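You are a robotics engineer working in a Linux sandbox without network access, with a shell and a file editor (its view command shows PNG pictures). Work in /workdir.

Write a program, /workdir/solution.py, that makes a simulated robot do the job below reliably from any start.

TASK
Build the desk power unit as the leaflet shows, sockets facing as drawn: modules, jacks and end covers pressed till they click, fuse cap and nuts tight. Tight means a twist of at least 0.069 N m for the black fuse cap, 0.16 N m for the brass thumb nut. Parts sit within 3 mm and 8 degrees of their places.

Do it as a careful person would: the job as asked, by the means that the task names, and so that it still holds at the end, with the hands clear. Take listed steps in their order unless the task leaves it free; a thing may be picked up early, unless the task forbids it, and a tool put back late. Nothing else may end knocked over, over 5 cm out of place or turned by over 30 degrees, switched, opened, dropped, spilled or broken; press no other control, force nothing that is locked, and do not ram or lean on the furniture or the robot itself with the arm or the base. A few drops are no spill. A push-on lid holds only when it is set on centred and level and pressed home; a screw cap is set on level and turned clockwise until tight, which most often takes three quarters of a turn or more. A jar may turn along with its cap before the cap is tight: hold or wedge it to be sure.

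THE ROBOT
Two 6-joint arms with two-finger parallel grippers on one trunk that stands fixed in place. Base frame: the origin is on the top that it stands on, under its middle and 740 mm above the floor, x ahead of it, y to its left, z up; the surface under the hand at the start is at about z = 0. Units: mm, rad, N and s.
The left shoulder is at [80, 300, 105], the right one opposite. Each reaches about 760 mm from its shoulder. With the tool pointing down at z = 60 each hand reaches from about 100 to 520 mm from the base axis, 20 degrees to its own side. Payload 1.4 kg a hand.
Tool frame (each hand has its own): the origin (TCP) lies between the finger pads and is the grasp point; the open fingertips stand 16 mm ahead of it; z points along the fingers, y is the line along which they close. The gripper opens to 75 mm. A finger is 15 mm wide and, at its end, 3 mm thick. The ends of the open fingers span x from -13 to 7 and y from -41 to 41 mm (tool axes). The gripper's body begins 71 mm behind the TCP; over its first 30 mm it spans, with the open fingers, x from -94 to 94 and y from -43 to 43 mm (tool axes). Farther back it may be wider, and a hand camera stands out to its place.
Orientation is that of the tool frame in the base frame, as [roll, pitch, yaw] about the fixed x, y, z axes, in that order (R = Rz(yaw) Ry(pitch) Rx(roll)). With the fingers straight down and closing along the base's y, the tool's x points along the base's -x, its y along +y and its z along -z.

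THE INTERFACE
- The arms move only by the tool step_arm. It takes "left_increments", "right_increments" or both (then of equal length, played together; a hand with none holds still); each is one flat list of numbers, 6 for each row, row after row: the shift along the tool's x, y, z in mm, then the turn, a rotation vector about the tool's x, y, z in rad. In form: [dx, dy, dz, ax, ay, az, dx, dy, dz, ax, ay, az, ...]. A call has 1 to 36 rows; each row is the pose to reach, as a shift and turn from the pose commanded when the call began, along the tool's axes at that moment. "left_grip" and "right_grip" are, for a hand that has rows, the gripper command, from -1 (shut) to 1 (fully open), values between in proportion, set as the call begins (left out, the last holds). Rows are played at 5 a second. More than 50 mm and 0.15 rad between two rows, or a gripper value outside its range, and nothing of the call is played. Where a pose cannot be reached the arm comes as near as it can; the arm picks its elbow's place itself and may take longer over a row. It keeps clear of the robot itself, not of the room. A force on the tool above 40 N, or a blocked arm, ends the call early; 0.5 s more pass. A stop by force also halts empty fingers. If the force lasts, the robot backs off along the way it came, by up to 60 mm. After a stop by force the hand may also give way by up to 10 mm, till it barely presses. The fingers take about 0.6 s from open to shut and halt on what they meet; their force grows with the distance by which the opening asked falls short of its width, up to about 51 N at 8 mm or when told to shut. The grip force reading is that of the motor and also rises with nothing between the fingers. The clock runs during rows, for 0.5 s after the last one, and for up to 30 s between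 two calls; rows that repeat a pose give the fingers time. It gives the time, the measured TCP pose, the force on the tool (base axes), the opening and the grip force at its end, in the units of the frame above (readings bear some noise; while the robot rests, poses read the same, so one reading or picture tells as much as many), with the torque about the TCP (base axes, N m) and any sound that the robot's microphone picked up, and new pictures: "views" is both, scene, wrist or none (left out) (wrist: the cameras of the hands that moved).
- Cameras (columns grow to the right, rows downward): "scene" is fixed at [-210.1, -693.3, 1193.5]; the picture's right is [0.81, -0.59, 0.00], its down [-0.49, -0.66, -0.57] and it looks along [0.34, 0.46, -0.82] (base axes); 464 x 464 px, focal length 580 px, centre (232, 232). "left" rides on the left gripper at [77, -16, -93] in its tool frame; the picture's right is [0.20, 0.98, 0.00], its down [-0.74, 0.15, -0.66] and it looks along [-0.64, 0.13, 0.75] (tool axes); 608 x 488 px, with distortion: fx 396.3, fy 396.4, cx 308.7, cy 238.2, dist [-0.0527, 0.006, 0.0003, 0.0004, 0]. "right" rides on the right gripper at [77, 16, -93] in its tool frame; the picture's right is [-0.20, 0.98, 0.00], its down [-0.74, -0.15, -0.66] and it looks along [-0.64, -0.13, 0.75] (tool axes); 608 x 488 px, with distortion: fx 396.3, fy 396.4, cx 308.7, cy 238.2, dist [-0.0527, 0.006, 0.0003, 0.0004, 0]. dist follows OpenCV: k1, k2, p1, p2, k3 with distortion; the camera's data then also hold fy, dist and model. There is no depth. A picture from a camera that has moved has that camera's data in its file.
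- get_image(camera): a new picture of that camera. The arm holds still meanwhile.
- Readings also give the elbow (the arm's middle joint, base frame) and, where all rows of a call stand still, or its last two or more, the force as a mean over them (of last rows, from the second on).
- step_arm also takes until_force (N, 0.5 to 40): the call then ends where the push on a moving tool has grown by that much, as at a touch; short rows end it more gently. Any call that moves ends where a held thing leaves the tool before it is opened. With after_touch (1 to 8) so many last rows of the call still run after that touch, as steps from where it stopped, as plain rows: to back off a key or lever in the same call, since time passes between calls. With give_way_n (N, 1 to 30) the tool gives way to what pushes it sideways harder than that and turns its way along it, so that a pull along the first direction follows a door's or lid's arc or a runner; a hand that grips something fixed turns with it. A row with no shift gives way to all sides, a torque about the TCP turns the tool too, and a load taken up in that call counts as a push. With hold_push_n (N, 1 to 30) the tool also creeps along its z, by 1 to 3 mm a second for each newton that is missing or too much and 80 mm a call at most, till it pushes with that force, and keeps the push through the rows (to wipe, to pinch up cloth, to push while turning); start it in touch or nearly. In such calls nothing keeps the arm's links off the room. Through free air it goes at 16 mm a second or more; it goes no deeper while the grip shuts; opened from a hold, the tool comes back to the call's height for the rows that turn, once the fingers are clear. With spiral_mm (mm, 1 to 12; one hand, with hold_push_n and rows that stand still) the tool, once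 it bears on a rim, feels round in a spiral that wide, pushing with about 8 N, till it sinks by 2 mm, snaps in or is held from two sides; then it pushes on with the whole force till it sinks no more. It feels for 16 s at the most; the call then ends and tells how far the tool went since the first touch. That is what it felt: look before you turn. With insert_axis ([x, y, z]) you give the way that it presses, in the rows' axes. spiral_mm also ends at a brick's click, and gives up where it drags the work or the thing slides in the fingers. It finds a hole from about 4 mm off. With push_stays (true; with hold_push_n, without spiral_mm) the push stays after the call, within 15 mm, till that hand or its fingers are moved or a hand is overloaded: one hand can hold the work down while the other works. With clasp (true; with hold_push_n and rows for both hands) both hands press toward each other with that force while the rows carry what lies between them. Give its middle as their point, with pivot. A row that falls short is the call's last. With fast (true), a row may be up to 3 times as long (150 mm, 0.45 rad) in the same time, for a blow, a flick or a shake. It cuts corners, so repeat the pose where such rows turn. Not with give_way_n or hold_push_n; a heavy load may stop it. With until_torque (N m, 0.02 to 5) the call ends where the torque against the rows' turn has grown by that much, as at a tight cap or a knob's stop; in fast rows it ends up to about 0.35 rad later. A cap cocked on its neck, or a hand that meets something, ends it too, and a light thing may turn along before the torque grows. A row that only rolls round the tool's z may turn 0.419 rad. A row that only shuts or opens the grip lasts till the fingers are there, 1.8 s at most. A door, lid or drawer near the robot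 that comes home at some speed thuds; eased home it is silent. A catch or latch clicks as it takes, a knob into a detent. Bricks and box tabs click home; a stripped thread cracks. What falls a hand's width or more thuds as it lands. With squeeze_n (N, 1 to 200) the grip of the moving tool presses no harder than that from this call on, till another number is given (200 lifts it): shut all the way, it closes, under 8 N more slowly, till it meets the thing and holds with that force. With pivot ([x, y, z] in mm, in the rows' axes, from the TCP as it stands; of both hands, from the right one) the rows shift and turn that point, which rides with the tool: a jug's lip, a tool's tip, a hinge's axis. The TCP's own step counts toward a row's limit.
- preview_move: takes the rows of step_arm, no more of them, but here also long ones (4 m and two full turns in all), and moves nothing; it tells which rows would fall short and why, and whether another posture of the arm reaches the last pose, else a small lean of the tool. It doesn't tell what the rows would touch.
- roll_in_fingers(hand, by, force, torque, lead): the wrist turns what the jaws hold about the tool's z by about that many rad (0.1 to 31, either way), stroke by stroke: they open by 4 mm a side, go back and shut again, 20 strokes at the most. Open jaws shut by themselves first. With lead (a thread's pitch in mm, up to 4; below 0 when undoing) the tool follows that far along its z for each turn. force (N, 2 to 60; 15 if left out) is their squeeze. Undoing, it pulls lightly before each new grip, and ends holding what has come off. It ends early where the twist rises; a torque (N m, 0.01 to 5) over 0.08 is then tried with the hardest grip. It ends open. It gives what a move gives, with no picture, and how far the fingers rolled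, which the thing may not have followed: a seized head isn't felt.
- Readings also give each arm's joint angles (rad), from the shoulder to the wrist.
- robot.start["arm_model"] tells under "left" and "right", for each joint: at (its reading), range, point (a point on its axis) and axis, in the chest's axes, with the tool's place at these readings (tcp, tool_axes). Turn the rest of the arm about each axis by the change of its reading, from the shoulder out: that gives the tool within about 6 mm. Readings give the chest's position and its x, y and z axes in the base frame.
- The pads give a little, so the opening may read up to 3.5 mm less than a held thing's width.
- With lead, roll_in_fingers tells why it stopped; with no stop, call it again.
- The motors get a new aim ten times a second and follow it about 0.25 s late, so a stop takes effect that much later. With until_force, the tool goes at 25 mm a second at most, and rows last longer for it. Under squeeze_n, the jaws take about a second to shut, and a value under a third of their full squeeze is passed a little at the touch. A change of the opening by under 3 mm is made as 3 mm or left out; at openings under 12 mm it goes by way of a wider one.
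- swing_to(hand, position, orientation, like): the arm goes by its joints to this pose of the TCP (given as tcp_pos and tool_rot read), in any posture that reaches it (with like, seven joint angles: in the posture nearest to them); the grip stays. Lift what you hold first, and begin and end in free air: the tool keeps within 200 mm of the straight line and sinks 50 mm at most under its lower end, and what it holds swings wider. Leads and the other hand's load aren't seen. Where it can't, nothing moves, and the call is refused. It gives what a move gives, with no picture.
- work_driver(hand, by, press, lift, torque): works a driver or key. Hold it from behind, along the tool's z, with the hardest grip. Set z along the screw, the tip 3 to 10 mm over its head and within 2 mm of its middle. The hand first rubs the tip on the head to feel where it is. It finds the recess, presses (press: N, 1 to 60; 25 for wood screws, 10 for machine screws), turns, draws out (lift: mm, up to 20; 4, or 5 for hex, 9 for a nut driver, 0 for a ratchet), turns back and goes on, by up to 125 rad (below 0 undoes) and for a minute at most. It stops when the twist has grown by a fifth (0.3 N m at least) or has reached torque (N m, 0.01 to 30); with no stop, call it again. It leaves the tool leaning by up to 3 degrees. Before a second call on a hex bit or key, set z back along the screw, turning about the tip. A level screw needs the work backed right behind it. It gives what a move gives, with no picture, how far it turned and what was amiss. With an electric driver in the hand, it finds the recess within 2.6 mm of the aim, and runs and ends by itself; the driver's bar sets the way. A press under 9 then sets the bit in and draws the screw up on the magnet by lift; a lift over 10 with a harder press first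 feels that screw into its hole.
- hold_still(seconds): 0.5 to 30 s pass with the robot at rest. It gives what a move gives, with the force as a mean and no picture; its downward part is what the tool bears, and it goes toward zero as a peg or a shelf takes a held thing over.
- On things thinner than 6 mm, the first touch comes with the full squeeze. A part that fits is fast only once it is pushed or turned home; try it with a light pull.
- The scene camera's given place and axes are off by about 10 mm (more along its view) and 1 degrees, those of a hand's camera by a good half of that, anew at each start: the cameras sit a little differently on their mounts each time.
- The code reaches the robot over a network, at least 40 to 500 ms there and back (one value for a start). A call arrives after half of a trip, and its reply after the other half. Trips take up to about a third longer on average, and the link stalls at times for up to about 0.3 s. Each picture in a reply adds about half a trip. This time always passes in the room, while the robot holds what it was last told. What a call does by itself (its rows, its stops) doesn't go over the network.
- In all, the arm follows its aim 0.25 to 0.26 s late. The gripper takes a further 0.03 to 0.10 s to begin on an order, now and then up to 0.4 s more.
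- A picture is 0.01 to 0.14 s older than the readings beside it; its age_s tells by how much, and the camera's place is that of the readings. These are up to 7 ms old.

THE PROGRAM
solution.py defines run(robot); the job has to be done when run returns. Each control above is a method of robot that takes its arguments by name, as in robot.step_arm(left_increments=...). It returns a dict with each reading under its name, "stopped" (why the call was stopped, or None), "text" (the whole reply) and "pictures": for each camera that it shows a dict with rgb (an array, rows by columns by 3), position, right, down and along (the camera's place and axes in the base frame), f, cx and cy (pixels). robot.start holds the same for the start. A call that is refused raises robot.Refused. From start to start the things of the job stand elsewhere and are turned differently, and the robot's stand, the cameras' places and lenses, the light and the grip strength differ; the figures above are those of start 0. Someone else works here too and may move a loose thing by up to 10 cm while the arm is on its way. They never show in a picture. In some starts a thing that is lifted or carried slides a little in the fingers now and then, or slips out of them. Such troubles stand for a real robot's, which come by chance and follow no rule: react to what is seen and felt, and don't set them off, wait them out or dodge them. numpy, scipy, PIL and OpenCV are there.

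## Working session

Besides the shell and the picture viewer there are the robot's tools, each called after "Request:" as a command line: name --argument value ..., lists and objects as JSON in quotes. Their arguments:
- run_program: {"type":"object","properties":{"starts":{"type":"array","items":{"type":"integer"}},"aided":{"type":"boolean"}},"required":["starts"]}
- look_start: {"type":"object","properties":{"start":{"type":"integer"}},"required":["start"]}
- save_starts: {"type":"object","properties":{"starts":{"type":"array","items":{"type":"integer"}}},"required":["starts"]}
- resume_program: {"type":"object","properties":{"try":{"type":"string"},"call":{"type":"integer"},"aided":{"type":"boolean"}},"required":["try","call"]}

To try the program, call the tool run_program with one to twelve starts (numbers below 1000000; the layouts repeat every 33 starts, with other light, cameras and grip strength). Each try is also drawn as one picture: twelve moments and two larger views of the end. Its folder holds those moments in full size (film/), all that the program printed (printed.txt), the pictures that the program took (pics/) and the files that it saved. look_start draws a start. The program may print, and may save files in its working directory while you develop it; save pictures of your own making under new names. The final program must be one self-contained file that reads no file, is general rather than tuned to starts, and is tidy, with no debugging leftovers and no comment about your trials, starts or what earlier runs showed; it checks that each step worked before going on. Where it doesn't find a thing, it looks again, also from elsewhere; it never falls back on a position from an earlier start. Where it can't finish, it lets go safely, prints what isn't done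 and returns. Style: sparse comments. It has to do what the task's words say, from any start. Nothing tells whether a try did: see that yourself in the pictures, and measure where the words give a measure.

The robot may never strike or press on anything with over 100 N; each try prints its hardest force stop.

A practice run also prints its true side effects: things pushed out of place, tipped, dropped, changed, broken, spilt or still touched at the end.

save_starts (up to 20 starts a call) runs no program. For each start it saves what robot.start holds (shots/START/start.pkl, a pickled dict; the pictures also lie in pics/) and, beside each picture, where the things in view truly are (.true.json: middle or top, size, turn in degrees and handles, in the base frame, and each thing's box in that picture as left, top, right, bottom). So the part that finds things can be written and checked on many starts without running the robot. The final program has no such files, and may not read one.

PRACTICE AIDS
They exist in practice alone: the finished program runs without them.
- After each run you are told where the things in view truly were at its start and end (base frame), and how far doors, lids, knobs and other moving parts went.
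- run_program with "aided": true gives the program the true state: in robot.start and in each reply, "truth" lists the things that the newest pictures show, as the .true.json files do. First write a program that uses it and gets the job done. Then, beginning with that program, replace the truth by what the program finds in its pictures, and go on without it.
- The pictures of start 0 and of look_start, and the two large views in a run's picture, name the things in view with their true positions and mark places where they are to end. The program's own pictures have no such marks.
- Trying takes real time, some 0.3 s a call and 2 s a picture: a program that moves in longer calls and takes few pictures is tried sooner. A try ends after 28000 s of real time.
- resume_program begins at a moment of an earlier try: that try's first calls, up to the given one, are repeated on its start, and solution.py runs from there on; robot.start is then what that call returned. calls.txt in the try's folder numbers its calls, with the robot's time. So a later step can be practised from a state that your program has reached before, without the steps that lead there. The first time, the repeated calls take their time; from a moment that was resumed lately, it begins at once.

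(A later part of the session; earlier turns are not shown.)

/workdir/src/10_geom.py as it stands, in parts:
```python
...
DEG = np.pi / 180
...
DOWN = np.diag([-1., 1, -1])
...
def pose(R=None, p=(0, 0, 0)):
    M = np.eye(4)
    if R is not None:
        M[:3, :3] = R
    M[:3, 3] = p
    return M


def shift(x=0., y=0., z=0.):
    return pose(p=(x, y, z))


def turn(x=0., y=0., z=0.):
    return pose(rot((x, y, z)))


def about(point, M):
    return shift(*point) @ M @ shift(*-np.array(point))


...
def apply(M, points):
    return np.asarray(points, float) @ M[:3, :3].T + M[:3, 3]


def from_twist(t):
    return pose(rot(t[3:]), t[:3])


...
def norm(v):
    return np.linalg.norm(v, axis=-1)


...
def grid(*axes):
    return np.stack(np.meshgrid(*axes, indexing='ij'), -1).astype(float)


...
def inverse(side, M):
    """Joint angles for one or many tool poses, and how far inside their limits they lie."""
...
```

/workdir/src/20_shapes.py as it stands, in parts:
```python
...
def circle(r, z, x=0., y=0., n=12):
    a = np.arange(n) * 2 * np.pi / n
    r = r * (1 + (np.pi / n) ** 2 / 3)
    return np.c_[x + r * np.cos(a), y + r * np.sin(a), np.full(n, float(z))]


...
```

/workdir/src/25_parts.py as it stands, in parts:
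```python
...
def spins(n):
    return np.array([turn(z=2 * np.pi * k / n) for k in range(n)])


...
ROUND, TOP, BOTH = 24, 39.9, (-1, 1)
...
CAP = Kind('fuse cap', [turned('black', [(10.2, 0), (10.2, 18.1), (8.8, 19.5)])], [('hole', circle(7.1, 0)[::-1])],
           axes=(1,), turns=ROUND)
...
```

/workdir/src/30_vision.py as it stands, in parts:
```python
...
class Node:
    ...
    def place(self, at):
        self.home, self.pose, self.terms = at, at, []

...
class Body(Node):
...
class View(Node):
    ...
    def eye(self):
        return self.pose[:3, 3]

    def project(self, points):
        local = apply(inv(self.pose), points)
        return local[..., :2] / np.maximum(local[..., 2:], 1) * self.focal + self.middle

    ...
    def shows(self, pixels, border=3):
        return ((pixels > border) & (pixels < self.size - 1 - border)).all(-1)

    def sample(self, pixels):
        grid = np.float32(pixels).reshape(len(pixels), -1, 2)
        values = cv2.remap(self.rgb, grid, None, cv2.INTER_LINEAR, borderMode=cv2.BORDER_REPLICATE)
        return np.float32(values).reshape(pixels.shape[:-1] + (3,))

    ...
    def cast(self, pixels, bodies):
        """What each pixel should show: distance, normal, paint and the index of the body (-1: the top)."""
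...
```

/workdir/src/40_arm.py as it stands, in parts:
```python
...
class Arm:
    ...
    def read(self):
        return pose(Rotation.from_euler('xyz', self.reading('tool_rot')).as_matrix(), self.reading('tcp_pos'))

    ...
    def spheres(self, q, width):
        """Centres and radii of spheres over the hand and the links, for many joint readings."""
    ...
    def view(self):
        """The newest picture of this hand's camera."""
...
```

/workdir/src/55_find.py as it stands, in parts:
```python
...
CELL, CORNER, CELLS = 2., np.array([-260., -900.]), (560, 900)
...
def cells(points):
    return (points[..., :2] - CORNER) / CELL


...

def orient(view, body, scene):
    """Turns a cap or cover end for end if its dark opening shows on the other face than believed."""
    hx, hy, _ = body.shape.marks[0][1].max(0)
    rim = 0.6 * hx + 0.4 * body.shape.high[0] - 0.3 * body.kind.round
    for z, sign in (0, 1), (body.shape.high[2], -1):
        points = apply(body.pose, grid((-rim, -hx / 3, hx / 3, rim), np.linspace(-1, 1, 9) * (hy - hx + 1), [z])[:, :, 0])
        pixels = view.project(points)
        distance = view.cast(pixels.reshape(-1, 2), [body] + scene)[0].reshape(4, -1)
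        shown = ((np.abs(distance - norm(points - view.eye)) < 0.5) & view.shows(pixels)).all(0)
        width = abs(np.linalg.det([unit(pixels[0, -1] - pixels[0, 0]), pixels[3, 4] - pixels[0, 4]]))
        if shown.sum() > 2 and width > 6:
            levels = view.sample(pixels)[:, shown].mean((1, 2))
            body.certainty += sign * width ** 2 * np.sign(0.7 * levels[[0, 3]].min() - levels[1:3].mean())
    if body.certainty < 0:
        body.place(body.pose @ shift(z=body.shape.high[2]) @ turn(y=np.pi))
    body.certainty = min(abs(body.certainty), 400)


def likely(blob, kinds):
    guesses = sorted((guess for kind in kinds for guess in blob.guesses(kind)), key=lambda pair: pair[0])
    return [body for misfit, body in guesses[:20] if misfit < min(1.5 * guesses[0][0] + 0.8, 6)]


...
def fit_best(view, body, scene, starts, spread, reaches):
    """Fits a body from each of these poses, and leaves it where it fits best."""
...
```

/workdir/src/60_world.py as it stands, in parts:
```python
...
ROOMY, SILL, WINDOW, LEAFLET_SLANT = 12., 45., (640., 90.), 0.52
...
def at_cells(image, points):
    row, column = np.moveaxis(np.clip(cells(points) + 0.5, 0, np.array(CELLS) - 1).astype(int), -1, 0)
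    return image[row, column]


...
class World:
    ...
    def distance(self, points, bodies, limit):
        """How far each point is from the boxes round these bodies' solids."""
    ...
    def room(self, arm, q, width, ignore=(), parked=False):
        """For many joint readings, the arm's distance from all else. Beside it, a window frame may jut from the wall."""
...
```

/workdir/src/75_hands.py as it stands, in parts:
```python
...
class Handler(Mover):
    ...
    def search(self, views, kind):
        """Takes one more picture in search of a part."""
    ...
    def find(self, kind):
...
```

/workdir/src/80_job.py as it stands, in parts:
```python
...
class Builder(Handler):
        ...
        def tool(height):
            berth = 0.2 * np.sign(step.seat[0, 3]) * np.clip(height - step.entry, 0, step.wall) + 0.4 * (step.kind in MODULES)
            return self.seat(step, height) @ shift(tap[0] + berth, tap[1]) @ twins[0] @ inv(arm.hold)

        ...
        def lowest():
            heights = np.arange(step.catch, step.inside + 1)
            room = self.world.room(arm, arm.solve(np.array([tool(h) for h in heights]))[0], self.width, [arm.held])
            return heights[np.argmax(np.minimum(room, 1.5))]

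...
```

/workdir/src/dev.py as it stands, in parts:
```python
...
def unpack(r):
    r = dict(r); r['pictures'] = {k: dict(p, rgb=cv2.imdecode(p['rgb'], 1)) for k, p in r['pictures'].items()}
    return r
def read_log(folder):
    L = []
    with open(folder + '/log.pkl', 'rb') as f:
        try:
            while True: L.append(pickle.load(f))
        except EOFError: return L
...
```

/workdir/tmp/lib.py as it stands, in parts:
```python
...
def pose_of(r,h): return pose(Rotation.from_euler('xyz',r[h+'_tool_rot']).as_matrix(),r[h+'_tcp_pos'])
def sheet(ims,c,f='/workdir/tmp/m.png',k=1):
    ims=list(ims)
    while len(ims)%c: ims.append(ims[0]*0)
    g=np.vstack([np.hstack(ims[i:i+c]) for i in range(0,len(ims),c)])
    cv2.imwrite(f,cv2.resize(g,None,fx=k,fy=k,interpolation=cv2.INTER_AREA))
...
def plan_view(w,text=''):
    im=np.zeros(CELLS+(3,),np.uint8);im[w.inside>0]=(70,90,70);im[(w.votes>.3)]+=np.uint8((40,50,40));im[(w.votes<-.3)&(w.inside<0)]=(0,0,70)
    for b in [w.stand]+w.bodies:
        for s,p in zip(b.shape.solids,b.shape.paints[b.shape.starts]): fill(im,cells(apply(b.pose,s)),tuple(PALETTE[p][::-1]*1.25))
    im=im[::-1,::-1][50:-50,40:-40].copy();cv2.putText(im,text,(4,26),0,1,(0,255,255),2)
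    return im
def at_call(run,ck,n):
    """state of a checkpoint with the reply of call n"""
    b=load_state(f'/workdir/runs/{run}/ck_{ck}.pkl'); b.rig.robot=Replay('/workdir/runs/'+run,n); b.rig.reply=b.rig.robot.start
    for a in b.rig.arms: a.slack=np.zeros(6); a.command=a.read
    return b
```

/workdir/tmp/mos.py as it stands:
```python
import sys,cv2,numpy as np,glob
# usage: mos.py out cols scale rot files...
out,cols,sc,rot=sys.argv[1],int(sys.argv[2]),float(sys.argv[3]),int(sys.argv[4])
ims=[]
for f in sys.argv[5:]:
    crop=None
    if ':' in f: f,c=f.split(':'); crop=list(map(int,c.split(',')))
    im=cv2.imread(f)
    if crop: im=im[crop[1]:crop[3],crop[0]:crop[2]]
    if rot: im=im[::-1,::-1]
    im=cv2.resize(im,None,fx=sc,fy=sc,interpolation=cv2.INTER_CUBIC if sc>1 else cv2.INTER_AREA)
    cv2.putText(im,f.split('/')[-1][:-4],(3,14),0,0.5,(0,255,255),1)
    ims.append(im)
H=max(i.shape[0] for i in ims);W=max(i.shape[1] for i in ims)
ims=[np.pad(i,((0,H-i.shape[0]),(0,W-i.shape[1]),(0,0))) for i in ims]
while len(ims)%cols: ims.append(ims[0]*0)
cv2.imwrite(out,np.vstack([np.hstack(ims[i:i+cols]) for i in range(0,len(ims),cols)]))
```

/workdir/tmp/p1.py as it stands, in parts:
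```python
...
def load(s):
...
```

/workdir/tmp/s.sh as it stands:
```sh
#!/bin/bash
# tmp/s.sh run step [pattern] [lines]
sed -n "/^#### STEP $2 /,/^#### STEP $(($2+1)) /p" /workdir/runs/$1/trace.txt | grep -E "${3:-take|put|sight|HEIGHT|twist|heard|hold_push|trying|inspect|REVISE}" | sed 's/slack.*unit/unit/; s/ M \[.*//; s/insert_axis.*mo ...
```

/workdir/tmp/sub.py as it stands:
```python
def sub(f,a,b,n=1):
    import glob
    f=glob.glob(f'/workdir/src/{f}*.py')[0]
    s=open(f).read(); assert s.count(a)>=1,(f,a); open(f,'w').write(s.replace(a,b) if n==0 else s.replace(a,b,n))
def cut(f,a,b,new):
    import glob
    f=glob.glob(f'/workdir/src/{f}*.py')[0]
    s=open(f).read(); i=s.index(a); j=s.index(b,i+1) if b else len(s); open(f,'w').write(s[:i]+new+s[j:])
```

View /workdir/tmp/m.png

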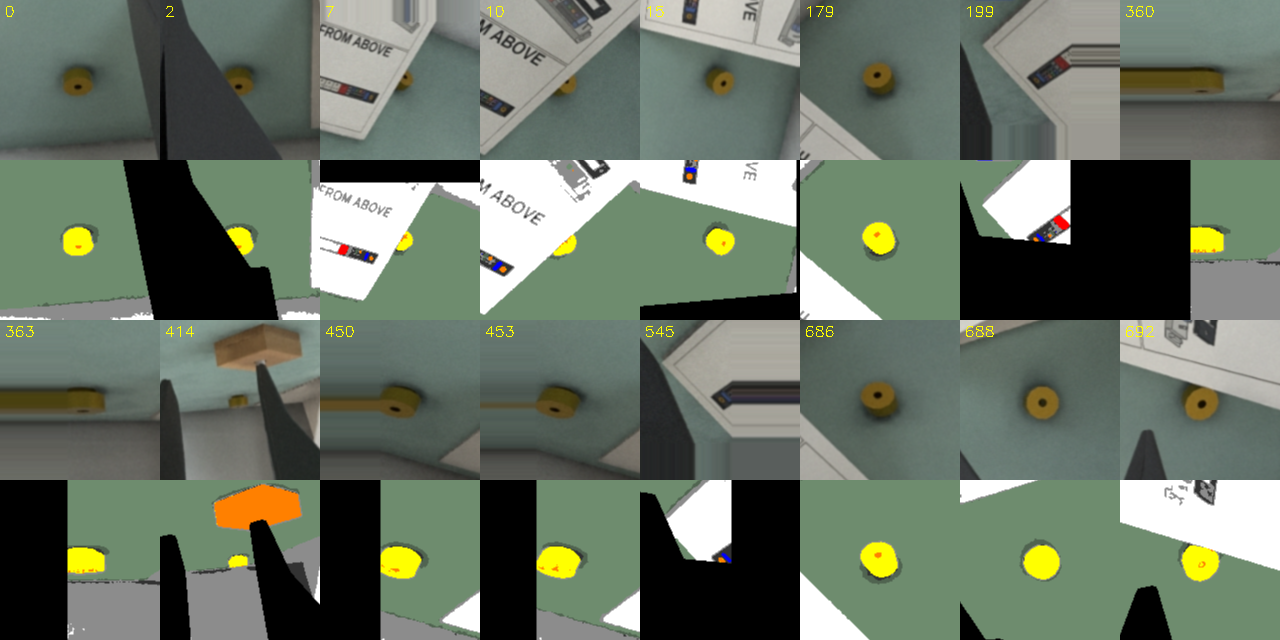

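View /workdir/tmp/m2.png

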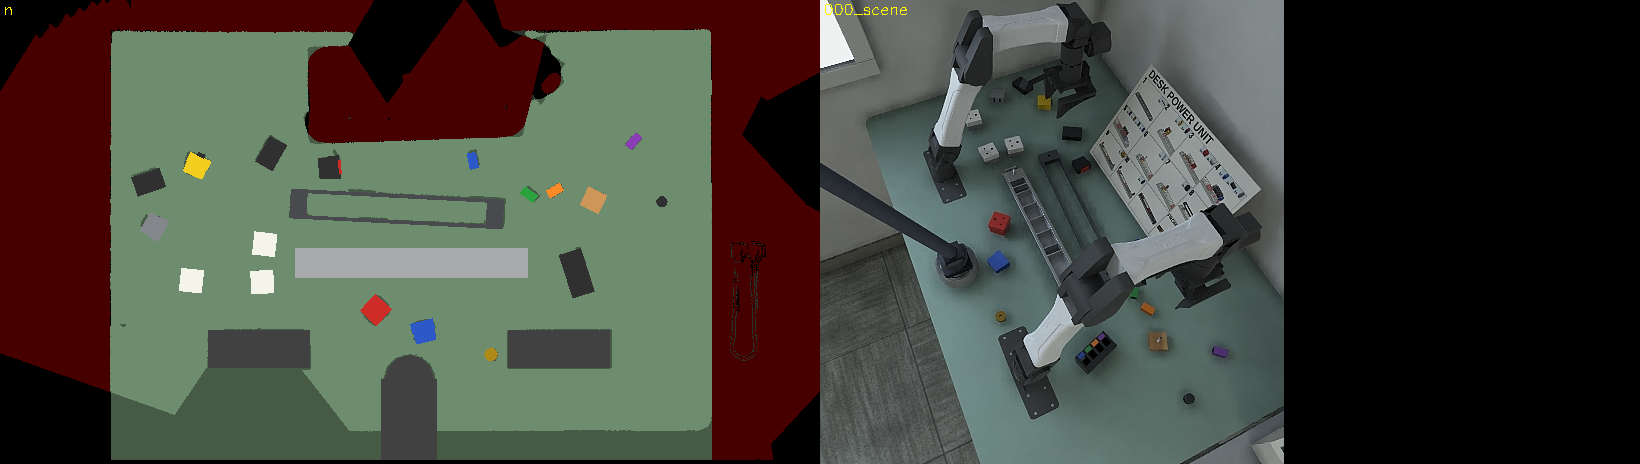

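```bash
cd /workdir && cat > tmp/drops.py <<'E'
exec(open('/workdir/tmp/lib.py').read())
for d in sorted(glob.glob('/workdir/runs/'+sys.argv[1])):
    if not os.path.exists(d+'/trace.txt') or 'held thing left' not in open(d+'/trace.txt').read(): continue
    L=read_log(d)
    for i,(n,name,kw,r) in enumerate(L):
        if 'held thing left' in r['text']:
            s='left' if 'left_increments' in kw else 'right'
            g=max(j for j in range(i+1) if 'squeeze_n' in L[j][2] or j==0)
            print(d[-12:],n,s,re.search(r'row (\d+)',r['text'])[1],'of',len(kw[s+'_increments'])//6,'calls since grip',i-g,'dt %.1f'%(r['time_s']-L[g][3]['time_s']),'from',np.round(L[g][3][s+'_tcp_pos']),'at',np.round(r[s+'_tcp_pos']),'gap',L[g][3][s+'_finger_gap'],'thud'*('thud' in r['text']))
E
python3 tmp/drops.py '0[23]*'
```

```text
/023_start11 699 right 7 of 22 calls since grip 5 dt 12.8 from [285. -50.  75.] at [292. -72. 120.] gap 24.0 
025_start101 636 left 1 of 2 calls since grip 3 dt 8.2 from [476. 466.  16.] at [255. 445.  69.] gap 57.6 
025_start104 217 right 9 of 9 calls since grip 2 dt 4.6 from [ 231. -308.   19.] at [ 202. -486.   58.] gap 15.8 
025_start116 268 right 6 of 19 calls since grip 2 dt 5.4 from [ 339. -410.   18.] at [ 379. -297.  118.] gap 15.8 thud
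026_start202 92 left 5 of 6 calls since grip 1 dt 2.0 from [459. 356.  38.] at [460. 357.  82.] gap 44.5 
026_start202 673 left 26 of 28 calls since grip 2 dt 8.5 from [470. 598.  15.] at [189. 580. 101.] gap 57.6 
026_start202 719 left 6 of 8 calls since grip 2 dt 3.9 from [293. 633.  21.] at [193. 572.  94.] gap 57.8 
026_start228 233 right 5 of 10 calls since grip 2 dt 4.6 from [ 167. -288.   24.] at [ 268. -289.  115.] gap 39.4 
029_start247 655 left 18 of 18 calls since grip 2 dt 6.5 from [469. 577.  16.] at [198. 490.  58.] gap 38.3 
030_start267 471 left 34 of 34 calls since grip 13 dt 33.3 from [146. -68.  26.] at [276. 257.  71.] gap 20.2 
030_start270 105 left 7 of 9 calls since grip 2 dt 4.3 from [271. 286.  35.] at [230. 106. 113.] gap 44.1 
030_start270 141 left 6 of 6 calls since grip 1 dt 2.4 from [307. 148.  38.] at [307. 148.  81.] gap 43.5 
030_start275 31 left 6 of 8 calls since grip 3 dt 8.2 from [190. 240.  23.] at [129. -86.  38.] gap 44.3 
030_start279 224 right 25 of 26 calls since grip 2 dt 8.0 from [ 188. -197.   19.] at [131.  82. 100.] gap 44.2 thud
```

```bash
cd /workdir && cat > tmp/a4.py <<'E'
exec(open('/workdir/tmp/lib.py').read())
run=sys.argv[1]; n=int(sys.argv[2]); side=sys.argv[3]
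L={e[0]:e for e in read_log('/workdir/runs/'+run)}
cks=sorted(int(f.split('_')[-1][:-4]) for f in glob.glob(f'/workdir/runs/{run}/ck_*'))
b=at_call(run,max(c for c in cks if c<n),n-1); a=b.rig.arms[side=='right']; w=b.world
rows=np.array(L[n][2][side+'_increments']).reshape(-1,6)
P=np.array([a.read@from_twist(r) for r in rows]+[pose_of(L[n][3],side)]); q=inverse(side,P)[0]
print(np.c_[np.arange(1,len(q)+1),P[:,:3,3].round(),(q/DEG).round(),b.world.room(a,q,a.gap),b.lowest(a,q)][-9:])
print(L[n-1][3]['time_s'],L[n][3]['time_s'],'far',w.far)
pts,rad=a.spheres(q[-2:],a.gap)
for P in pts:
    x,y,z=P.T
    ins=at_cells(w.inside,P-np.clip(z,0,260)[:,None]*(LEAFLET_SLANT,0,0))
    for nm,v in dict(ins=ins-rad,back=x+55+np.maximum(z-220,0)*3-rad,stand=w.distance(P,[w.stand],99)-rad,bod=w.distance(P,w.bodies,99)-rad).items():
        i=np.argmin(v); print(nm,v[i].round(1),P[i].round(),rad[i].round(),end=' | ')
    print()
im=plan_view(w)
for p,r in zip(pts[-1],rad):
    c=cells(p); cv2.circle(im,(int(CELLS[1]-1-c[1]-40),int(CELLS[0]-1-c[0]-50)),int(r/CELL),(255,255,0),1)
cv2.imwrite('/workdir/tmp/n.png',im)
E
python3 tmp/a4.py 030_start279 140 left;  python3 tmp/mos.py /workdir/tmp/m.png 2 1 0 tmp/n.png shots/15/pics/000_scene.png
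```

```text
[[  8.   358.   408.   156.    18.    13.    82.    82.    -9.   -53.    53.65 140.44]
 [  9.   326.   408.   151.    21.     7.    90.    82.   -11.   -62.    48.84 136.6 ]
 [ 10.   294.   405.   144.    23.     1.    98.    82.   -12.   -72.    41.07 128.87]
 [ 11.   264.   398.   134.    25.    -6.   107.    82.   -14.   -82.    33.11 117.94]
 [ 12.   240.   390.   116.    27.   -11.   115.    81.   -16.   -90.    26.27  99.96]
 [ 13.   240.   390.    89.    27.   -10.   121.    74.   -16.   -90.    24.55  72.86]
 [ 14.   239.   390.    75.    27.   -10.   124.    71.   -16.   -90.    23.62  59.33]
 [ 15.   239.   390.    75.    27.   -10.   124.    71.   -16.   -90.    23.62  59.33]
 [ 16.   235.   386.    72.    27.   -10.   125.    71.   -16.   -89.    22.31  55.41]]
404.0 408.6 far 752.0
ins 148.0 [165. 493. 163.] 14.0 | back 109.4 [ 57. 299. 235.] 48.0 | stand 51.0 [ 57. 299. 235.] 48.0 | bod 51.0 [ 57. 299. 235.] 48.0 | 
ins 150.0 [162. 489. 160.] 14.0 | back 109.3 [ 57. 299. 235.] 48.0 | stand 51.0 [ 57. 299. 235.] 48.0 | bod 51.0 [ 57. 299. 235.] 48.0 | 
```

View /workdir/tmp/m.png

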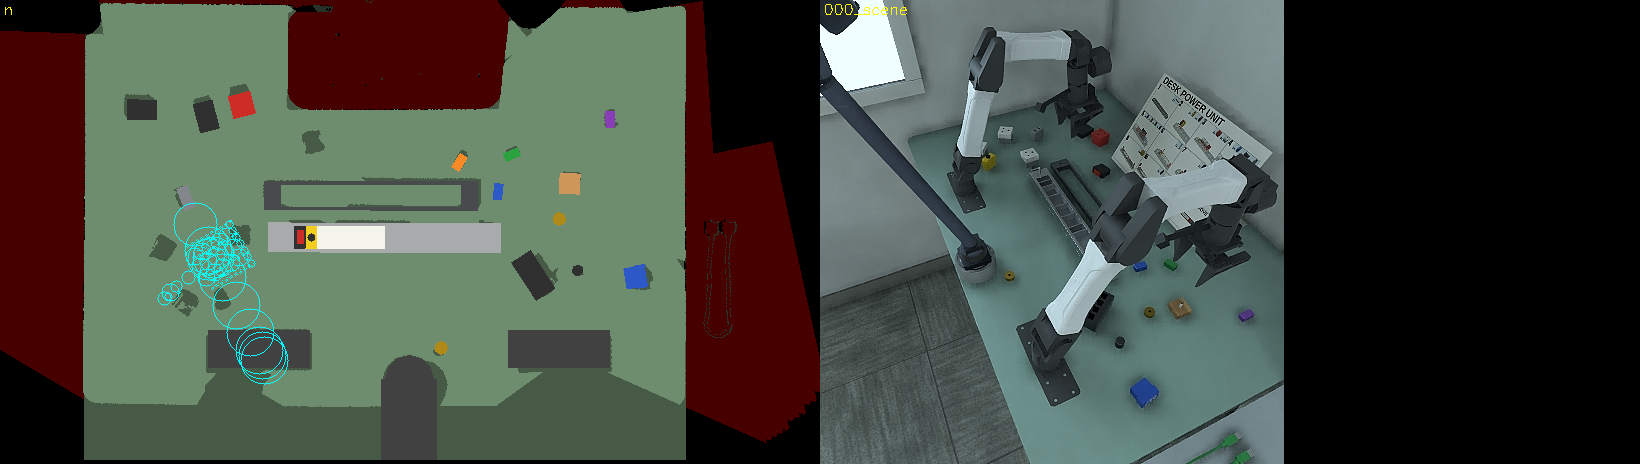

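```bash
cd /workdir && grep -H -E "take fuse cap.*up +-?0|take fuse cap.*up -1" runs/0*/trace.txt | cut -c1-140 | head; grep -c "" /dev/null; grep -H -E "fuse cap does not go in" runs/0*/trace.txt | uniq -c | cut -c1-120; python3 - <<'E'
import json,glob
for k in range(33):
    d=json.load(open(f'/workdir/shots/{k}/pics/000_scene.true.json'))
    d=d if isinstance(d,list) else d.get('things',d)
    print([t['tilt'] for t in d if t['name'] in('black fuse cap','brass thumb nut')],end=' ')
E
ls runs | tail -32 | tr '\n' ' '
```

```text
runs/025_start104/trace.txt: take fuse cap at [380. 134.  10.] up 0.0 left tilt -45 w 21 cost 3.8 via [[160.0, -140.0], [140.0, -60.0]]
0
      2 runs/018_start11/trace.txt:trying again: the fuse cap does not go in
[0, 0] [0] [0, 0] [0, 0] [0] [0, 0, 0] [0] [0] [0, 0, 0] [0, 0] [0] [0] [0, 0] [0] [0, 0] [0] [0] [0] [0, 0] [0] [0, 0] [0] [0, 0] [0, 0] [0, 0] [0, 0] [0] [0] [0] [0, 0] [0] [0, 0] [0, 0] 021_start11 022_start11 023_start11 024_start11 025_start101 025_start104 025_start108 025_start116 025_start127 025_start132 026_start202 026_start207 026_start210 026_start214 026_start216 026_start228 027_start216 028_start216 029_start238 029_start239 029_start241 029_start245 029_start247 029_start251 030_start265 030_start267 030_start270 030_start275 030_start277 030_start279 030_start283 030_start285 
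```

```bash
cd /workdir/tmp && python3 - <<'E'
from sub import *
cut('55','def orient(','def likely(','''def orient(view, body, scene):
    """Turns a cap or cover end for end if its dark opening shows on the other face than believed."""
    hx, hy, _ = body.shape.marks[0][1].max(0)
    across = np.outer(BOTH, (hx / 3, *hx + (body.shape.high[0] - hx) * np.array([0.33, 0.78]))).ravel()
    lines = spins(18)[:9] if body.kind.round else [shift(y=y) for y in np.linspace(hx - hy, hy - hx, 9)]
    for z, sign in (0, 1), (body.shape.high[2], -1):
        points = np.array([apply(body.pose @ line, grid(across, [0], [z])[:, 0, 0]) for line in lines])
        pixels = view.project(points)
        distance = view.cast(pixels.reshape(-1, 2), [body] + scene)[0].reshape(9, -1)
        shown = ((np.abs(distance - norm(points - view.eye)) < 0.5) & view.shows(pixels))[:, [1, 4]].all(1)
        width = min(cv2.minAreaRect(np.float32(pixels[:, [1, 4]]).reshape(-1, 2))[1])
        if shown.sum() > 2 and width > 5.5:
            middle, rim, edge = view.sample(pixels)[shown].mean((0, 2)).reshape(2, 3).T
            hollow = rim.min() > max(middle.mean() / 0.7, (middle.mean() + edge.min()) / 2)
            if DEBUG: print('   ', z, round(width), middle, rim, edge, hollow)
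            body.certainty += sign * width ** 2 * (1 if hollow else -1)
    if body.certainty < 0:
        body.place(body.pose @ shift(z=body.shape.high[2]) @ turn(y=np.pi))
    body.certainty = min(abs(body.certainty), 400)


''')
E
cat > cap.py <<'E'
exec(open('/workdir/tmp/lib.py').read())
DEBUG=True
ims=[]
for run in sys.argv[1:]:
    T=open(f'/workdir/runs/{run}/trace.txt').read(); T=T[T.index('#### STEP 14'):]; T=T[:T.find('#### STEP 15')]
    ns=[int(x) for x in re.findall(r'(\d+) load',T)]
    cks=sorted(int(f.split('_')[-1][:-4]) for f in glob.glob(f'/workdir/runs/{run}/ck_*'))
    b=at_call(run,max(c for c in cks if c<ns[0]),ns[0]); L=b.rig.robot.L
    for n in ns[:int(os.environ.get('N',9))]:
        b.rig.reply=unpack(L[n][3]); a=[a for a in b.rig.arms if a.side in b.rig.reply['pictures']][0]
        v=a.view(); body=Body(CAP,np.eye(4))
        fit_best(v,body,[],[a.tool@turn(y=t)@pose(DOWN,(x,0,z)) for t in (0,) for x in (-2,0,2) for z in (24,26,28)]+[a.tool@about((0,0,15),turn(y=t))@pose(DOWN,(-1,0,26)) for t in (-.8,.8,-.4,.4)],(1,1,1,.02,.02,.02),(6,3))
        print(run,n,round(body.score,2),end=''); orient(v,body,[]); 
        ims.append(v.rgb[120:280,230:390,::-1][::-1,::-1].copy()); cv2.putText(ims[-1],str(n),(4,16),0,.5,(0,255,255),1)
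sheet([np.uint8(255*(i/255)**.6) for i in ims],9)
E
python3 cap.py 030_start267 030_start275 | cut -c1-110;  N=18 python3 cap.py 025_start104 | cut -c1-110
```

```text
030_start267 449 0.96    19.5 44 [14.48 14.78] [15.07 16.48] [54.85 61.81] False
030_start267 450 0.97    19.5 44 [18.93 18.96] [19.41 18.  ] [54.26 65.93] False
030_start267 459 0.98    19.5 39 [29.96 28.33] [33.48 29.33] [68.74 78.48] False
030_start267 460 0.77    19.5 39 [17.56 17.04] [24.89 23.  ] [78.48 65.81] False
030_start267 463 0.91    19.5 39 [15.   13.67] [19.93 20.44] [57.26 60.  ] False
030_start267 464 0.82    19.5 39 [14.44 12.89] [19.22 17.26] [64.04 55.  ] False
030_start267 465 0.79    19.5 39 [15.63 16.15] [19.85 18.96] [41.04 50.93] False
030_start267 470 0.9    19.5 39 [13.93 13.96] [18.22 17.81] [39.78 43.89] False
030_start275 440 0.97    19.5 42 [10.26  9.07] [13.89 13.33] [43.59 55.41] False
030_start275 441 0.97    19.5 42 [14.56 14.96] [17.74 18.15] [47.07 63.19] False
030_start275 449 0.98    19.5 43 [20.26 18.85] [23.7  19.81] [59.52 66.56] False
030_start275 450 0.86    19.5 42 [13.3  12.26] [17.96 14.89] [44.33 57.22] False
030_start275 451 0.8    19.5 42 [13.07 11.44] [16.59 14.48] [35.52 54.  ] False
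030_start275 454 0.95    19.5 42 [14.41 11.56] [17.93 14.59] [45.89 55.22] False
030_start275 455 0.97    19.5 43 [14.78 14.59] [18.48 15.7 ] [46.33 44.63] False
030_start275 456 0.86    19.5 43 [11.67 10.22] [15.67 14.7 ] [45.33 54.63] False
030_start275 459 0.91    19.5 42 [15.81 14.  ] [20.48 17.44] [53.37 63.26] False
025_start104 403 0.99    19.5 37 [16.74 16.37] [19.74 19.33] [53.74 72.26] False
025_start104 404 0.99    19.5 37 [18.07 18.93] [21.33 20.96] [51.44 67.41] False
025_start104 413 0.98    19.5 41 [26.41 24.19] [29.85 26.  ] [68.04 74.78] False
025_start104 414 0.8    19.5 41 [13.67 12.89] [17.22 18.3 ] [47.85 66.15] False
025_start104 415 0.79    19.5 41 [12.85 12.07] [16.93 15.93] [43.89 51.81] False
025_start104 420 0.92    19.5 41 [13.11 12.22] [16.22 15.04] [36.93 37.78] False
025_start104 428 0.91    19.5 41 [2.41 5.07] [11.22 18.15] [37.85 46.26] False
025_start104 429 0.69    19.5 42 [3.7  4.19] [12.15 13.93] [39.52 51.85] False
025_start104 430 0.76    19.5 42 [2.59 2.26] [11.7  12.11] [31.7  46.63] False
025_start104 431 0.73    19.5 42 [3.26 4.33] [10.37 12.74] [32.74 44.93] False
025_start104 432 0.75    19.5 42 [3.07 3.44] [ 8.85 11.44] [29.81 41.04] False
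025_start104 437 0.74    19.5 42 [3.59 4.15] [10.44  9.74] [31.93 32.52] False
025_start104 441 0.72    19.5 42 [3.74 4.15] [10.33 11.74] [43.22 53.74] False
025_start104 442 0.63    19.5 42 [2.74 3.41] [9.11 9.19] [36.78 48.78] False
025_start104 443 0.69    19.5 42 [3.3  3.96] [ 9.63 10.74] [35.78 53.59] False
025_start104 444 0.69    19.5 42 [2.52 3.67] [8.41 9.11] [33.67 45.52] False
025_start104 445 0.69    19.5 41 [3.   4.11] [ 8.78 11.22] [33.3 46.7] False
025_start104 462 0.91    19.5 42 [2.59 3.07] [11.67 12.33] [39.37 43.19] False
```

View /workdir/tmp/m.png

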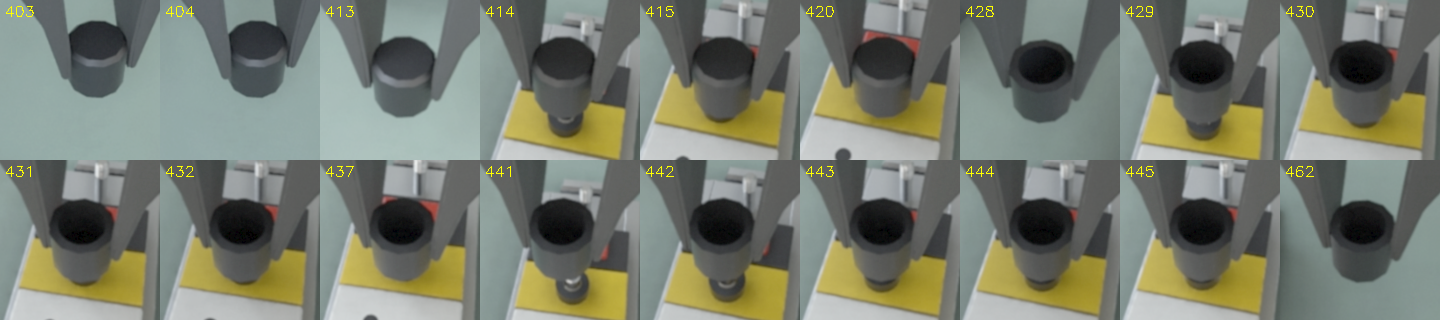

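```bash
cd /workdir/tmp && python3 - <<'E'
from sub import *
cut('55','def orient(','def likely(','''def orient(view, body, scene):
    """Turns a cap or cover end for end if its dark opening shows on the other face than believed."""
    hx, hy, _ = body.shape.marks[0][1].max(0)
    rim, darker = (hx + 0.8, 0.52) if body.kind.round else (hx + 1.85, 0.7)
    lines = spins(18)[:9] if body.kind.round else [shift(y=y) for y in np.linspace(hx - hy, hy - hx, 9)]
    for z, sign in (0, 1), (body.shape.high[2], -1):
        points = np.array([apply(body.pose @ line, [(x, 0, z) for x in (-rim, rim, -hx / 3, hx / 3)]) for line in lines])
        pixels = view.project(points)
        distance = view.cast(pixels.reshape(-1, 2), [body] + scene)[0].reshape(-1, 4)
        shown = ((np.abs(distance - norm(points - view.eye)) < 0.5) & view.shows(pixels)).all(1)
        width = min(cv2.minAreaRect(np.float32(pixels[:, :2]).reshape(-1, 2))[1])
        if shown.sum() > 2 and width > 6:
            levels = view.sample(pixels)[shown].mean((0, 2))
            body.certainty += sign * width ** 2 * np.sign(darker * levels[:2].min() - levels[2:].mean())
    if body.certainty < 0:
        body.place(body.pose @ shift(z=body.shape.high[2]) @ turn(y=np.pi))
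    body.certainty = min(abs(body.certainty), 400)


''')
E
sed -i "s/orient(v,body,\[\]); /orient(v,body,[]); print(' up' if (inv(a.tool)@body.pose)[2,2]<0 else ' DOWN',end='; ')/" cap.py; N=12 python3 cap.py 030_start267 030_start275 025_start104 030_start283 029_start239| sed 's/0[23][059]_start//g'; cd ..; echo; for r in 030_start283; do tmp/s.sh $r 15 'take|put|sight|HEIGHT|heard|trying|glide' 50 120; done
```

```text
267 449 0.96 up; 267 450 0.97 up; 267 459 0.98 up; 267 460 0.77 up; 267 463 0.91 up; 267 464 0.82 up; 267 465 0.79 up; 267 470 0.9 up; 275 440 0.97 up; 275 441 0.97 up; 275 449 0.98 up; 275 450 0.86 up; 275 451 0.8 up; 275 454 0.95 up; 275 455 0.97 up; 275 456 0.86 up; 275 459 0.91 up; 275 460 0.97 up; 275 461 0.81 up; 275 462 0.81 up; 104 403 0.99 up; 104 404 0.99 up; 104 413 0.98 up; 104 414 0.8 up; 104 415 0.79 up; 104 420 0.92 up; 104 428 0.91 DOWN; 104 429 0.69 DOWN; 104 430 0.76 DOWN; 104 431 0.73 DOWN; 104 432 0.75 DOWN; 104 437 0.74 DOWN; 283 435 0.96 up; 283 437 0.81 up; 283 440 0.95 up; 283 441 0.88 up; 283 442 0.71 up; 283 448 0.9 up; 283 451 0.93 up; 239 470 0.98 up; 239 471 0.98 up; 239 480 0.98 up; 239 481 0.82 up; 239 484 0.93 up; 239 485 0.81 up; 239 486 0.81 up; 239 490 0.94 up; 239 493 0.94 up; 239 495 0.8 up; 239 496 0.76 up; 239 499 0.93 up; 
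 take fascia frame at [ 365. -135. 8.] up 1.0 right tilt 0 w 57 cost 0.1 via []
 478 glide [ 365.1 -136.3 20.5] miss [-0.6 -0.6 1. ] [ 0.2 0.3 -0.1] F [-0.8, 0.0, -0.1]
 479 glide [ 365.4 -135.6 18.8] miss [-0.3 0.1 -0.7] [-0.1 -0. 0. ] F [0.6, -0.4, 0.9]
 481 glide [ 366.9 -136.6 61.2] miss [ 1. -0.3 -2.6] [-0. 0.1 -0.1] F [-0.4, 0.0, -2.4]
 482 sight [-2.1 -0.6 37.9] tilt [ 0.2 -0.1]
 483 glide [ 282.4 -102.2 75.8] miss [0.8 0.2 0.9] [ 0.3 -0.2 -0.2] F [-1.1, 0.6, -0.5]
 483 sight [-0.5 0.6 29.9] tilt [ 0.2 -0.3]
 484 glide [ 281.3 -102.5 75. ] miss [-0.4 -0.2 0.1] [ 0.2 -0.3 -0.1] F [-0.1, 0.0, -0.4]
 484 sight [ 0.2 -0. 28.3] tilt [ 0.1 -0.3]
 485 glide [ 281.1 -103.2 74. ] miss [-0.5 -0.8 0.6] [-0.1 -0.1 -0.2] F [0.9, 2.9, -1.2]
 486 glide [ 281.6 -103.2 71.7] miss [-0. -0.8 4.3] [ 0.1 -0.4 -0.2] F [-0.7, 0.7, 6.7]
 487 glide [ 281.1 -103. 70.8] miss [-0.5 -0.7 6.9] [-0.1 -0.4 -0.1] F [-1.1, -1.1, 14.7]
 488 glide [ 281.6 -102.6 81.2] miss [-0. -0.2 0.2] [-0.2 -0.3 0.2] F [-1.0, -0.8, -3.3]
 488 sight [ 0.5 0.5 34. ] tilt [-0. -0.4]
 489 glide [ 282.6 -103.2 76.3] miss [1. 0.5 1.4] [ 0. -0.4 0.2] F [-1.0, -0.1, -1.3]
 489 sight [ 1.1 0.7 30.1] tilt [-0.2 -0.4]
 490 glide [ 281.5 -104. 75.3] miss [-0.2 -0.3 0.4] [-0.3 -0.3 0.2] F [-0.2, -0.5, -1.7]
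 490 sight [ 1.7 0.2 28.6] tilt [-0.3 -0.2]
 491 glide [ 281.1 -104.3 74.7] miss [-0.5 -0.6 -0.2] [-0. 0.3 0. ] F [1.0, 0.6, -1.2]
 491 sight [ 1.6 -0.8 27.7] tilt [0. 0.3]
 492 glide [ 281.9 -104.4 73.7] miss [ 0.3 -0.7 0.3] [-0. 0.2 -0. ] F [-1.5, -1.2, -1.4]
 493 glide [ 282. -104.4 68.3] miss [ 0.3 -0.7 0.9] [ 0. 0.3 -0. ] F [0.2, -1.3, -0.3]
 494 glide [ 282.1 -104.4 63.7] miss [ 0.4 -0.7 -0.2] [ 0. 0.3 -0. ] F [-1.0, -1.1, -0.7]
 495 sight [ 2.8 1.1 17.6] tilt [-0. -0.7]
 496 glide [ 282.1 -103.7 80.7] miss [ 0.8 -0.1 -1.4] [-0.1 -0.1 0.1] F [-0.8, -1.0, -2.8]
 496 sight [ 0.8 0.7 31.9] tilt [0.1 0.4]
 497 glide [ 281.8 -101.1 76.1] miss [0.4 0.1 0.2] [-0.1 0.1 0. ] F [-1.5, -1.7, -1.3]
 497 sight [-0.3 0.8 29. ] tilt [-0.3 0.2]
 498 glide [ 282.2 -101. 75.2] miss [ 0.9 -0. -0.5] [ 0.1 0. -0.1] F [1.7, 2.6, -0.7]
 498 sight [-1.2 0.8 27.5] tilt [0. 0.2]
 499 glide [ 282.6 -100.8 73.9] miss [ 1.2 0.2 -0.2] [ 0.1 0.1 -0.1] F [1.1, 1.4, -1.1]
 500 glide [ 281.5 -102.2 71.4] miss [ 0.1 -1.2 3.3] [-0.1 -0.1 -0.2] F [3.1, 3.0, 8.5]
 501 glide [ 281.7 -102.3 70.9] miss [ 0.3 -1.3 6.3] [-0.1 -0.4 -0.2] F [1.3, 2.0, 15.9]
 502 glide [ 281.6 -101.5 80.5] miss [ 0.1 -0.5 -1. ] [-0.1 -0.3 -0.1] F [-0.9, -0.4, -3.4]
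 502 sight [-1.1 0.4 33.3] tilt [-0.2 -0.4]
 503 glide [ 281.3 -103.4 75.4] miss [-0.1 -1. -0. ] [-0.3 -0.3 -0.2] F [1.5, 1.7, -2.1]
 503 sight [ 0.5 -1. 28.4] tilt [-0.4 -0.2]
 504 glide [ 282.4 -102.1 75.4] miss [0.9 0.3 0.1] [ 0. 0.1 -0.2] F [-2.3, -2.3, -1.6]
 504 sight [-0.7 0.8 29. ] tilt [0.2 0.1]
 505 glide [ 282. -102.2 75.4] miss [0.5 0.2 0.2] [ 0.1 0.1 -0.2] F [-0.2, 0.7, -1.2]
 505 sight [-0.3 0.3 28.5] tilt [0. 0.2]
 506 glide [ 281.1 -102. 73.8] miss [-0.3 0.4 0.1] [ 0. 0.2 -0.2] F [-0.3, 0.2, -0.9]
 507 glide [ 280.4 -103. 71.6] miss [-1. -0.6 3.9] [ 0. 0.1 -0.2] F [2.7, 3.8, 11.7]
 508 glide [ 280.3 -103.4 70.8] miss [-1.2 -1. 6.6] [ 0.2 -0.6 -0.2] F [0.2, 3.8, 18.9]
 509 glide [ 281.8 -102. 80.6] miss [ 0.3 0.4 -0.6] [ 0.2 -0.3 0. ] F [-2.2, -2.2, -2.3]
 509 sight [-0.5 0.6 33.5] tilt [-0. -0.6]
 510 glide [ 282.4 -103.2 75.5] miss [-0.3 -0.1 0.4] [ 0.2 -0.1 0.1] F [1.2, 1.6, -0.8]
 510 sight [ 1.1 0.8 29. ] tilt [0.1 0.1]
 511 glide [ 283. -103.3 73.9] miss [ 0.3 -0.2 0.4] [ 0.2 -0. 0.1] F [-0.6, -0.2, -1.2]
 512 glide [ 282.9 -103.8 71.4] miss [ 0.2 -0.6 3.9] [ 0.1 -0.2 0.1] F [2.0, 4.1, 10.8]
```

```bash
cd /workdir && cat > tmp/taps.py <<'E'
import re,glob,sys,numpy as np
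entry=[21.9]*9+[20]*4+[25.3,6.2,25.3,8.3,8.3,16.2,16.2]
R={k:[] for k in range(20)}; S={k:[] for k in range(20)}
for d in sorted(glob.glob('/workdir/runs/'+sys.argv[1])):
    T=open(d+'/trace.txt').read()
    for part in T.split('#### STEP ')[1:]:
        k=int(part.split()[0]); s=np.array([[float(x) for x in m.split()] for m in re.findall(r'sight \[(.*?)\]',part)])
        if not len(s): continue
        ups=((s[:,2]>entry[k]+6)&(s[:,2]<entry[k]+11.5)).sum()
        R[k].append(int(ups)); S[k].append(s[-1,:2])
for k in R: print(k,''.join(str(min(x,9)) for x in R[k]),'last sight',np.mean(S[k],0).round(1),np.std(S[k],0).round(1))
print(np.array(S[15]).T)
E
python3 tmp/taps.py '0[23][90]_*'
```

```text
Traceback (most recent call last):
  File "/workdir/tmp/taps.py", line 5, in <module>
    T=open(d+'/trace.txt').read()
      ~~~~^^^^^^^^^^^^^^^^
FileNotFoundError: [Errno 2] No such file or directory: '/workdir/runs/020_start0/trace.txt'
```

```bash
cd /workdir && sed -i "s|sorted(glob.glob('/workdir/runs/'+sys.argv\[1\]))|sorted(d for a in sys.argv[1:] for d in glob.glob('/workdir/runs/'+a+'*'))|" tmp/taps.py && python3 tmp/taps.py 029 030
```

```text
0 00000000000000 last sight [0.4 0. ] [0.6 0.3]
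1 00000000000000 last sight [-0.1  0.1] [0.2 0.2]
2 00000000000000 last sight [0.3 0.1] [0.3 0.4]
3 00000000000000 last sight [0.  0.2] [0.4 0.3]
4 00000000000000 last sight [0.2 0.1] [0.4 0.3]
5 00000000000000 last sight [0.1 0.1] [0.3 0.4]
6 00000000000000 last sight [0.1 0.1] [0.4 0.4]
7 00000000000000 last sight [0.2 0.3] [0.4 0.2]
8 0000222020600 last sight [-0.1  0.2] [0.8 0.2]
9 0000000000000 last sight [-0.2 -0. ] [0.6 0.3]
10 0000000000000 last sight [0.2 0.1] [0.4 0.4]
11 0000000000000 last sight [0.4 0.1] [0.4 0.4]
12 0000010000100 last sight [ 0.4 -0.1] [0.8 0.2]
13 0000100000000 last sight [-0.2  0. ] [0.4 0.6]
14 0100000000001 last sight [-0.1  0. ] [0.4 0.2]
15 002020000181 last sight [ 0.2 -0.1] [1.4 0.6]
16 000002000000 last sight [ 0.6 -0. ] [0.4 0.4]
17 10000000000 last sight [-0.2  0.4] [0.3 0.5]
18 00000000300 last sight [-0.3 -0.2] [0.5 0.5]
19 00000010000 last sight [0.3 0.2] [0.7 0.6]
[[ 1.4 -0.4 -1.8  0.8 -2.5 -0.4  0.6 -0.3  0.4 -0.1  2.6  1.7]
 [-0.4 -0.2 -0.2  1.4 -0.2 -0.9 -0.6 -0.4  0.1  0.  -0.2  0.4]]
```

```bash
cd /workdir && for r in 029_start247 029_start251 030_start265 030_start270 030_start277; do echo $r; tmp/s.sh $r 8 'take|sight|glide' 200 120 | tac | sed '/take/q' | tac | awk '/sight/{f=1} f||/take/' | sed 's/glide \[[^]]*\]//; s/\] \[[^]]*\] F/] F/' | head -13 | tr '\n' ';' ; echo; done | cut -c1-900
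```

```text
029_start247
 take number module at [ 340. -280. 20.] up 1.0 right tilt 0 w 45 cost 0.2 via []; 216 sight [ 0.5 -0.2 39.2] tilt [-0.6 0.3]; 217  miss [ 0.1 -1.4 -0.4] F [2.1, 2.2, 0.7]; 217 sight [ 1.5 -1.1 24.5] tilt [-0.3 0.2]; 218  miss [-0.5 -1.2 -0.5] F [0.2, -0.9, 0.7]; 219  miss [-0. -0. -0.3] F [-3.2, -3.3, -1.1]; 220  miss [ 0. -0.7 3. ] F [0.8, 2.3, 6.6]; 221  miss [-0.1 -1.1 6. ] F [0.8, 3.0, 13.3]; 222  miss [1.2 1. 0.3] F [2.0, 1.6, 0.6]; 222 sight [-0.4 1.7 31.1] tilt [ 0.3 -0.2]; 223  miss [ 1. 0.6 -0. ] F [0.2, 0.5, 0.9]; 223 sight [ 1. 0.9 25.2] tilt [ 0. -0.]; 224  miss [ 0.9 0. -0. ] F [0.6, 1.5, 0.5];
029_start251
 take number module at [159. -59. 20.] up 1.0 right tilt 0 w 45 cost 0.2 via []; 462 sight [-3.4 -1.3 39.1] tilt [-0.1 0.4]; 463  miss [-0.5 0.3 -1.5] F [0.3, 1.2, 0.5]; 463 sight [ 0.1 -1.3 23.6] tilt [-0.5 0.3]; 464  miss [-0.8 -1.4 -1.6] F [-0.8, 1.1, -0.4]; 464 sight [ 1.2 -1.6 23.2] tilt [-0.1 0.1]; 465  miss [ 0.5 -1. -0.9] F [-1.4, -1.0, -0.3]; 465 sight [ 1.4 0.6 24.1] tilt [0.1 0.1]; 466  miss [ 1.2 -0.3 -0. ] F [-1.0, -0.3, 1.5]; 467  miss [ 1.2 -0.3 -0.1] F [-1.0, -0.3, 1.0]; 468  miss [ 0.4 0.3 -0.2] F [0.0, 0.9, 1.2]; 469  miss [-0.7 -0.8 2.6] F [3.3, 3.6, 7.3]; 470  miss [-0.6 -1.3 5.5] F [0.4, -0.5, 14.0];
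030_start265
 take number module at [160. -59. 20.] up 1.0 right tilt 0 w 45 cost 0.2 via []; 254 sight [-1.6 0.5 35.2] tilt [-0.3 0.3]; 255  miss [-1.5 -0. 0.9] F [2.2, 2.4, 0.2]; 255 sight [ 0.9 -1.2 25.8] tilt [-0.1 0.2]; 256  miss [-1.3 -0.6 1.2] F [1.5, 2.0, -0.3]; 257  miss [-0.5 -1.6 -0.1] F [-0.5, 0.3, -0.8]; 258  miss [-0.5 -1.6 -0.1] F [-0.6, 0.4, -0.5]; 259  miss [ 0.1 -0. 1.2] F [-1.8, -2.3, -0.7]; 260  miss [ 0.1 -1.5 2.6] F [0.6, -0.3, 1.5]; 261  miss [-0.3 -1.2 5.2] F [-1.6, -2.3, 6.1]; 262 sight [ 1.7 -0.2 20.3] tilt [ 0.1 -0.3]; 263  miss [1.2 0. 0.3] F [-3.0, -3.9, -1.5]; 263 sight [-0.7 1.3 30.3] tilt [ 0.1 -0.2];
030_start270
 take number module at [ 200. -339. 20.] up 1.0 right tilt 0 w 45 cost 0.3 via []; 298 sight [ 1.1 -2.6 37.6] tilt [-0. -0.1]; 299  miss [-0.4 -0.2 -0.8] F [-0.2, 0.7, 0.6]; 299 sight [-0.1 -1.1 24. ] tilt [-0.1 -0. ]; 300  miss [-0. 0. -1.2] F [1.2, 1.1, 1.8]; 300 sight [ 0.6 0.2 23.9] tilt [-0.1 0. ]; 301  miss [ 0.1 0.1 -0.1] F [-0.5, 1.0, 1.1]; 302  miss [-0.6 0.3 2.9] F [0.9, -0.2, 10.9]; 303  miss [ 0.2 1. -1.3] F [-0.2, -0.4, -1.9]; 303 sight [-0.3 0.6 29.4] tilt [ 0. -0.]; 304  miss [-0.6 0.3 -1.1] F [0.5, 1.6, 0.6]; 304 sight [ 1.3 -0.8 24. ] tilt [-0. 0.]; 305  miss [-0.9 0.6 -0.1] F [0.7, 0.6, 0.3];
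030_start277
 take number module at [ 400. -220. 20.] up 1.0 right tilt 0 w 45 cost 0.1 via []; 253 sight [-0.4 -0.5 37. ] tilt [-0.5 0.1]; 254  miss [ 0.6 0. -0.9] F [-0.3, 0.4, 0.3]; 254 sight [ 0.6 0. 22.5] tilt [ 3.3 -0. ]; 255  miss [ 0.1 0.3 -0.2] F [-2.2, -0.6, -1.2]; 255 sight [ 0.5 0.4 24.5] tilt [0.2 0.3]; 256  miss [ 0.5 -0.1 0.6] F [0.2, 0.0, 0.4]; 257  miss [-0.1 0.2 -0.5] F [1.4, -0.1, 0.3]; 258  miss [-0.1 0.1 0.6] F [0.1, 0.4, 0.6]; 259  miss [-0.8 -0.3 1.1] F [1.9, -0.3, 7.4]; 260 sight [ 0. -0.5 16.8] tilt [-2.2 -0.2]; 261  miss [-3. 0.5 6.6] F [-0.2, -6.5, 24.7]; 262  miss [-0.8 1.2 -0.3] F [-0.2, -0.2, -1.9];
```

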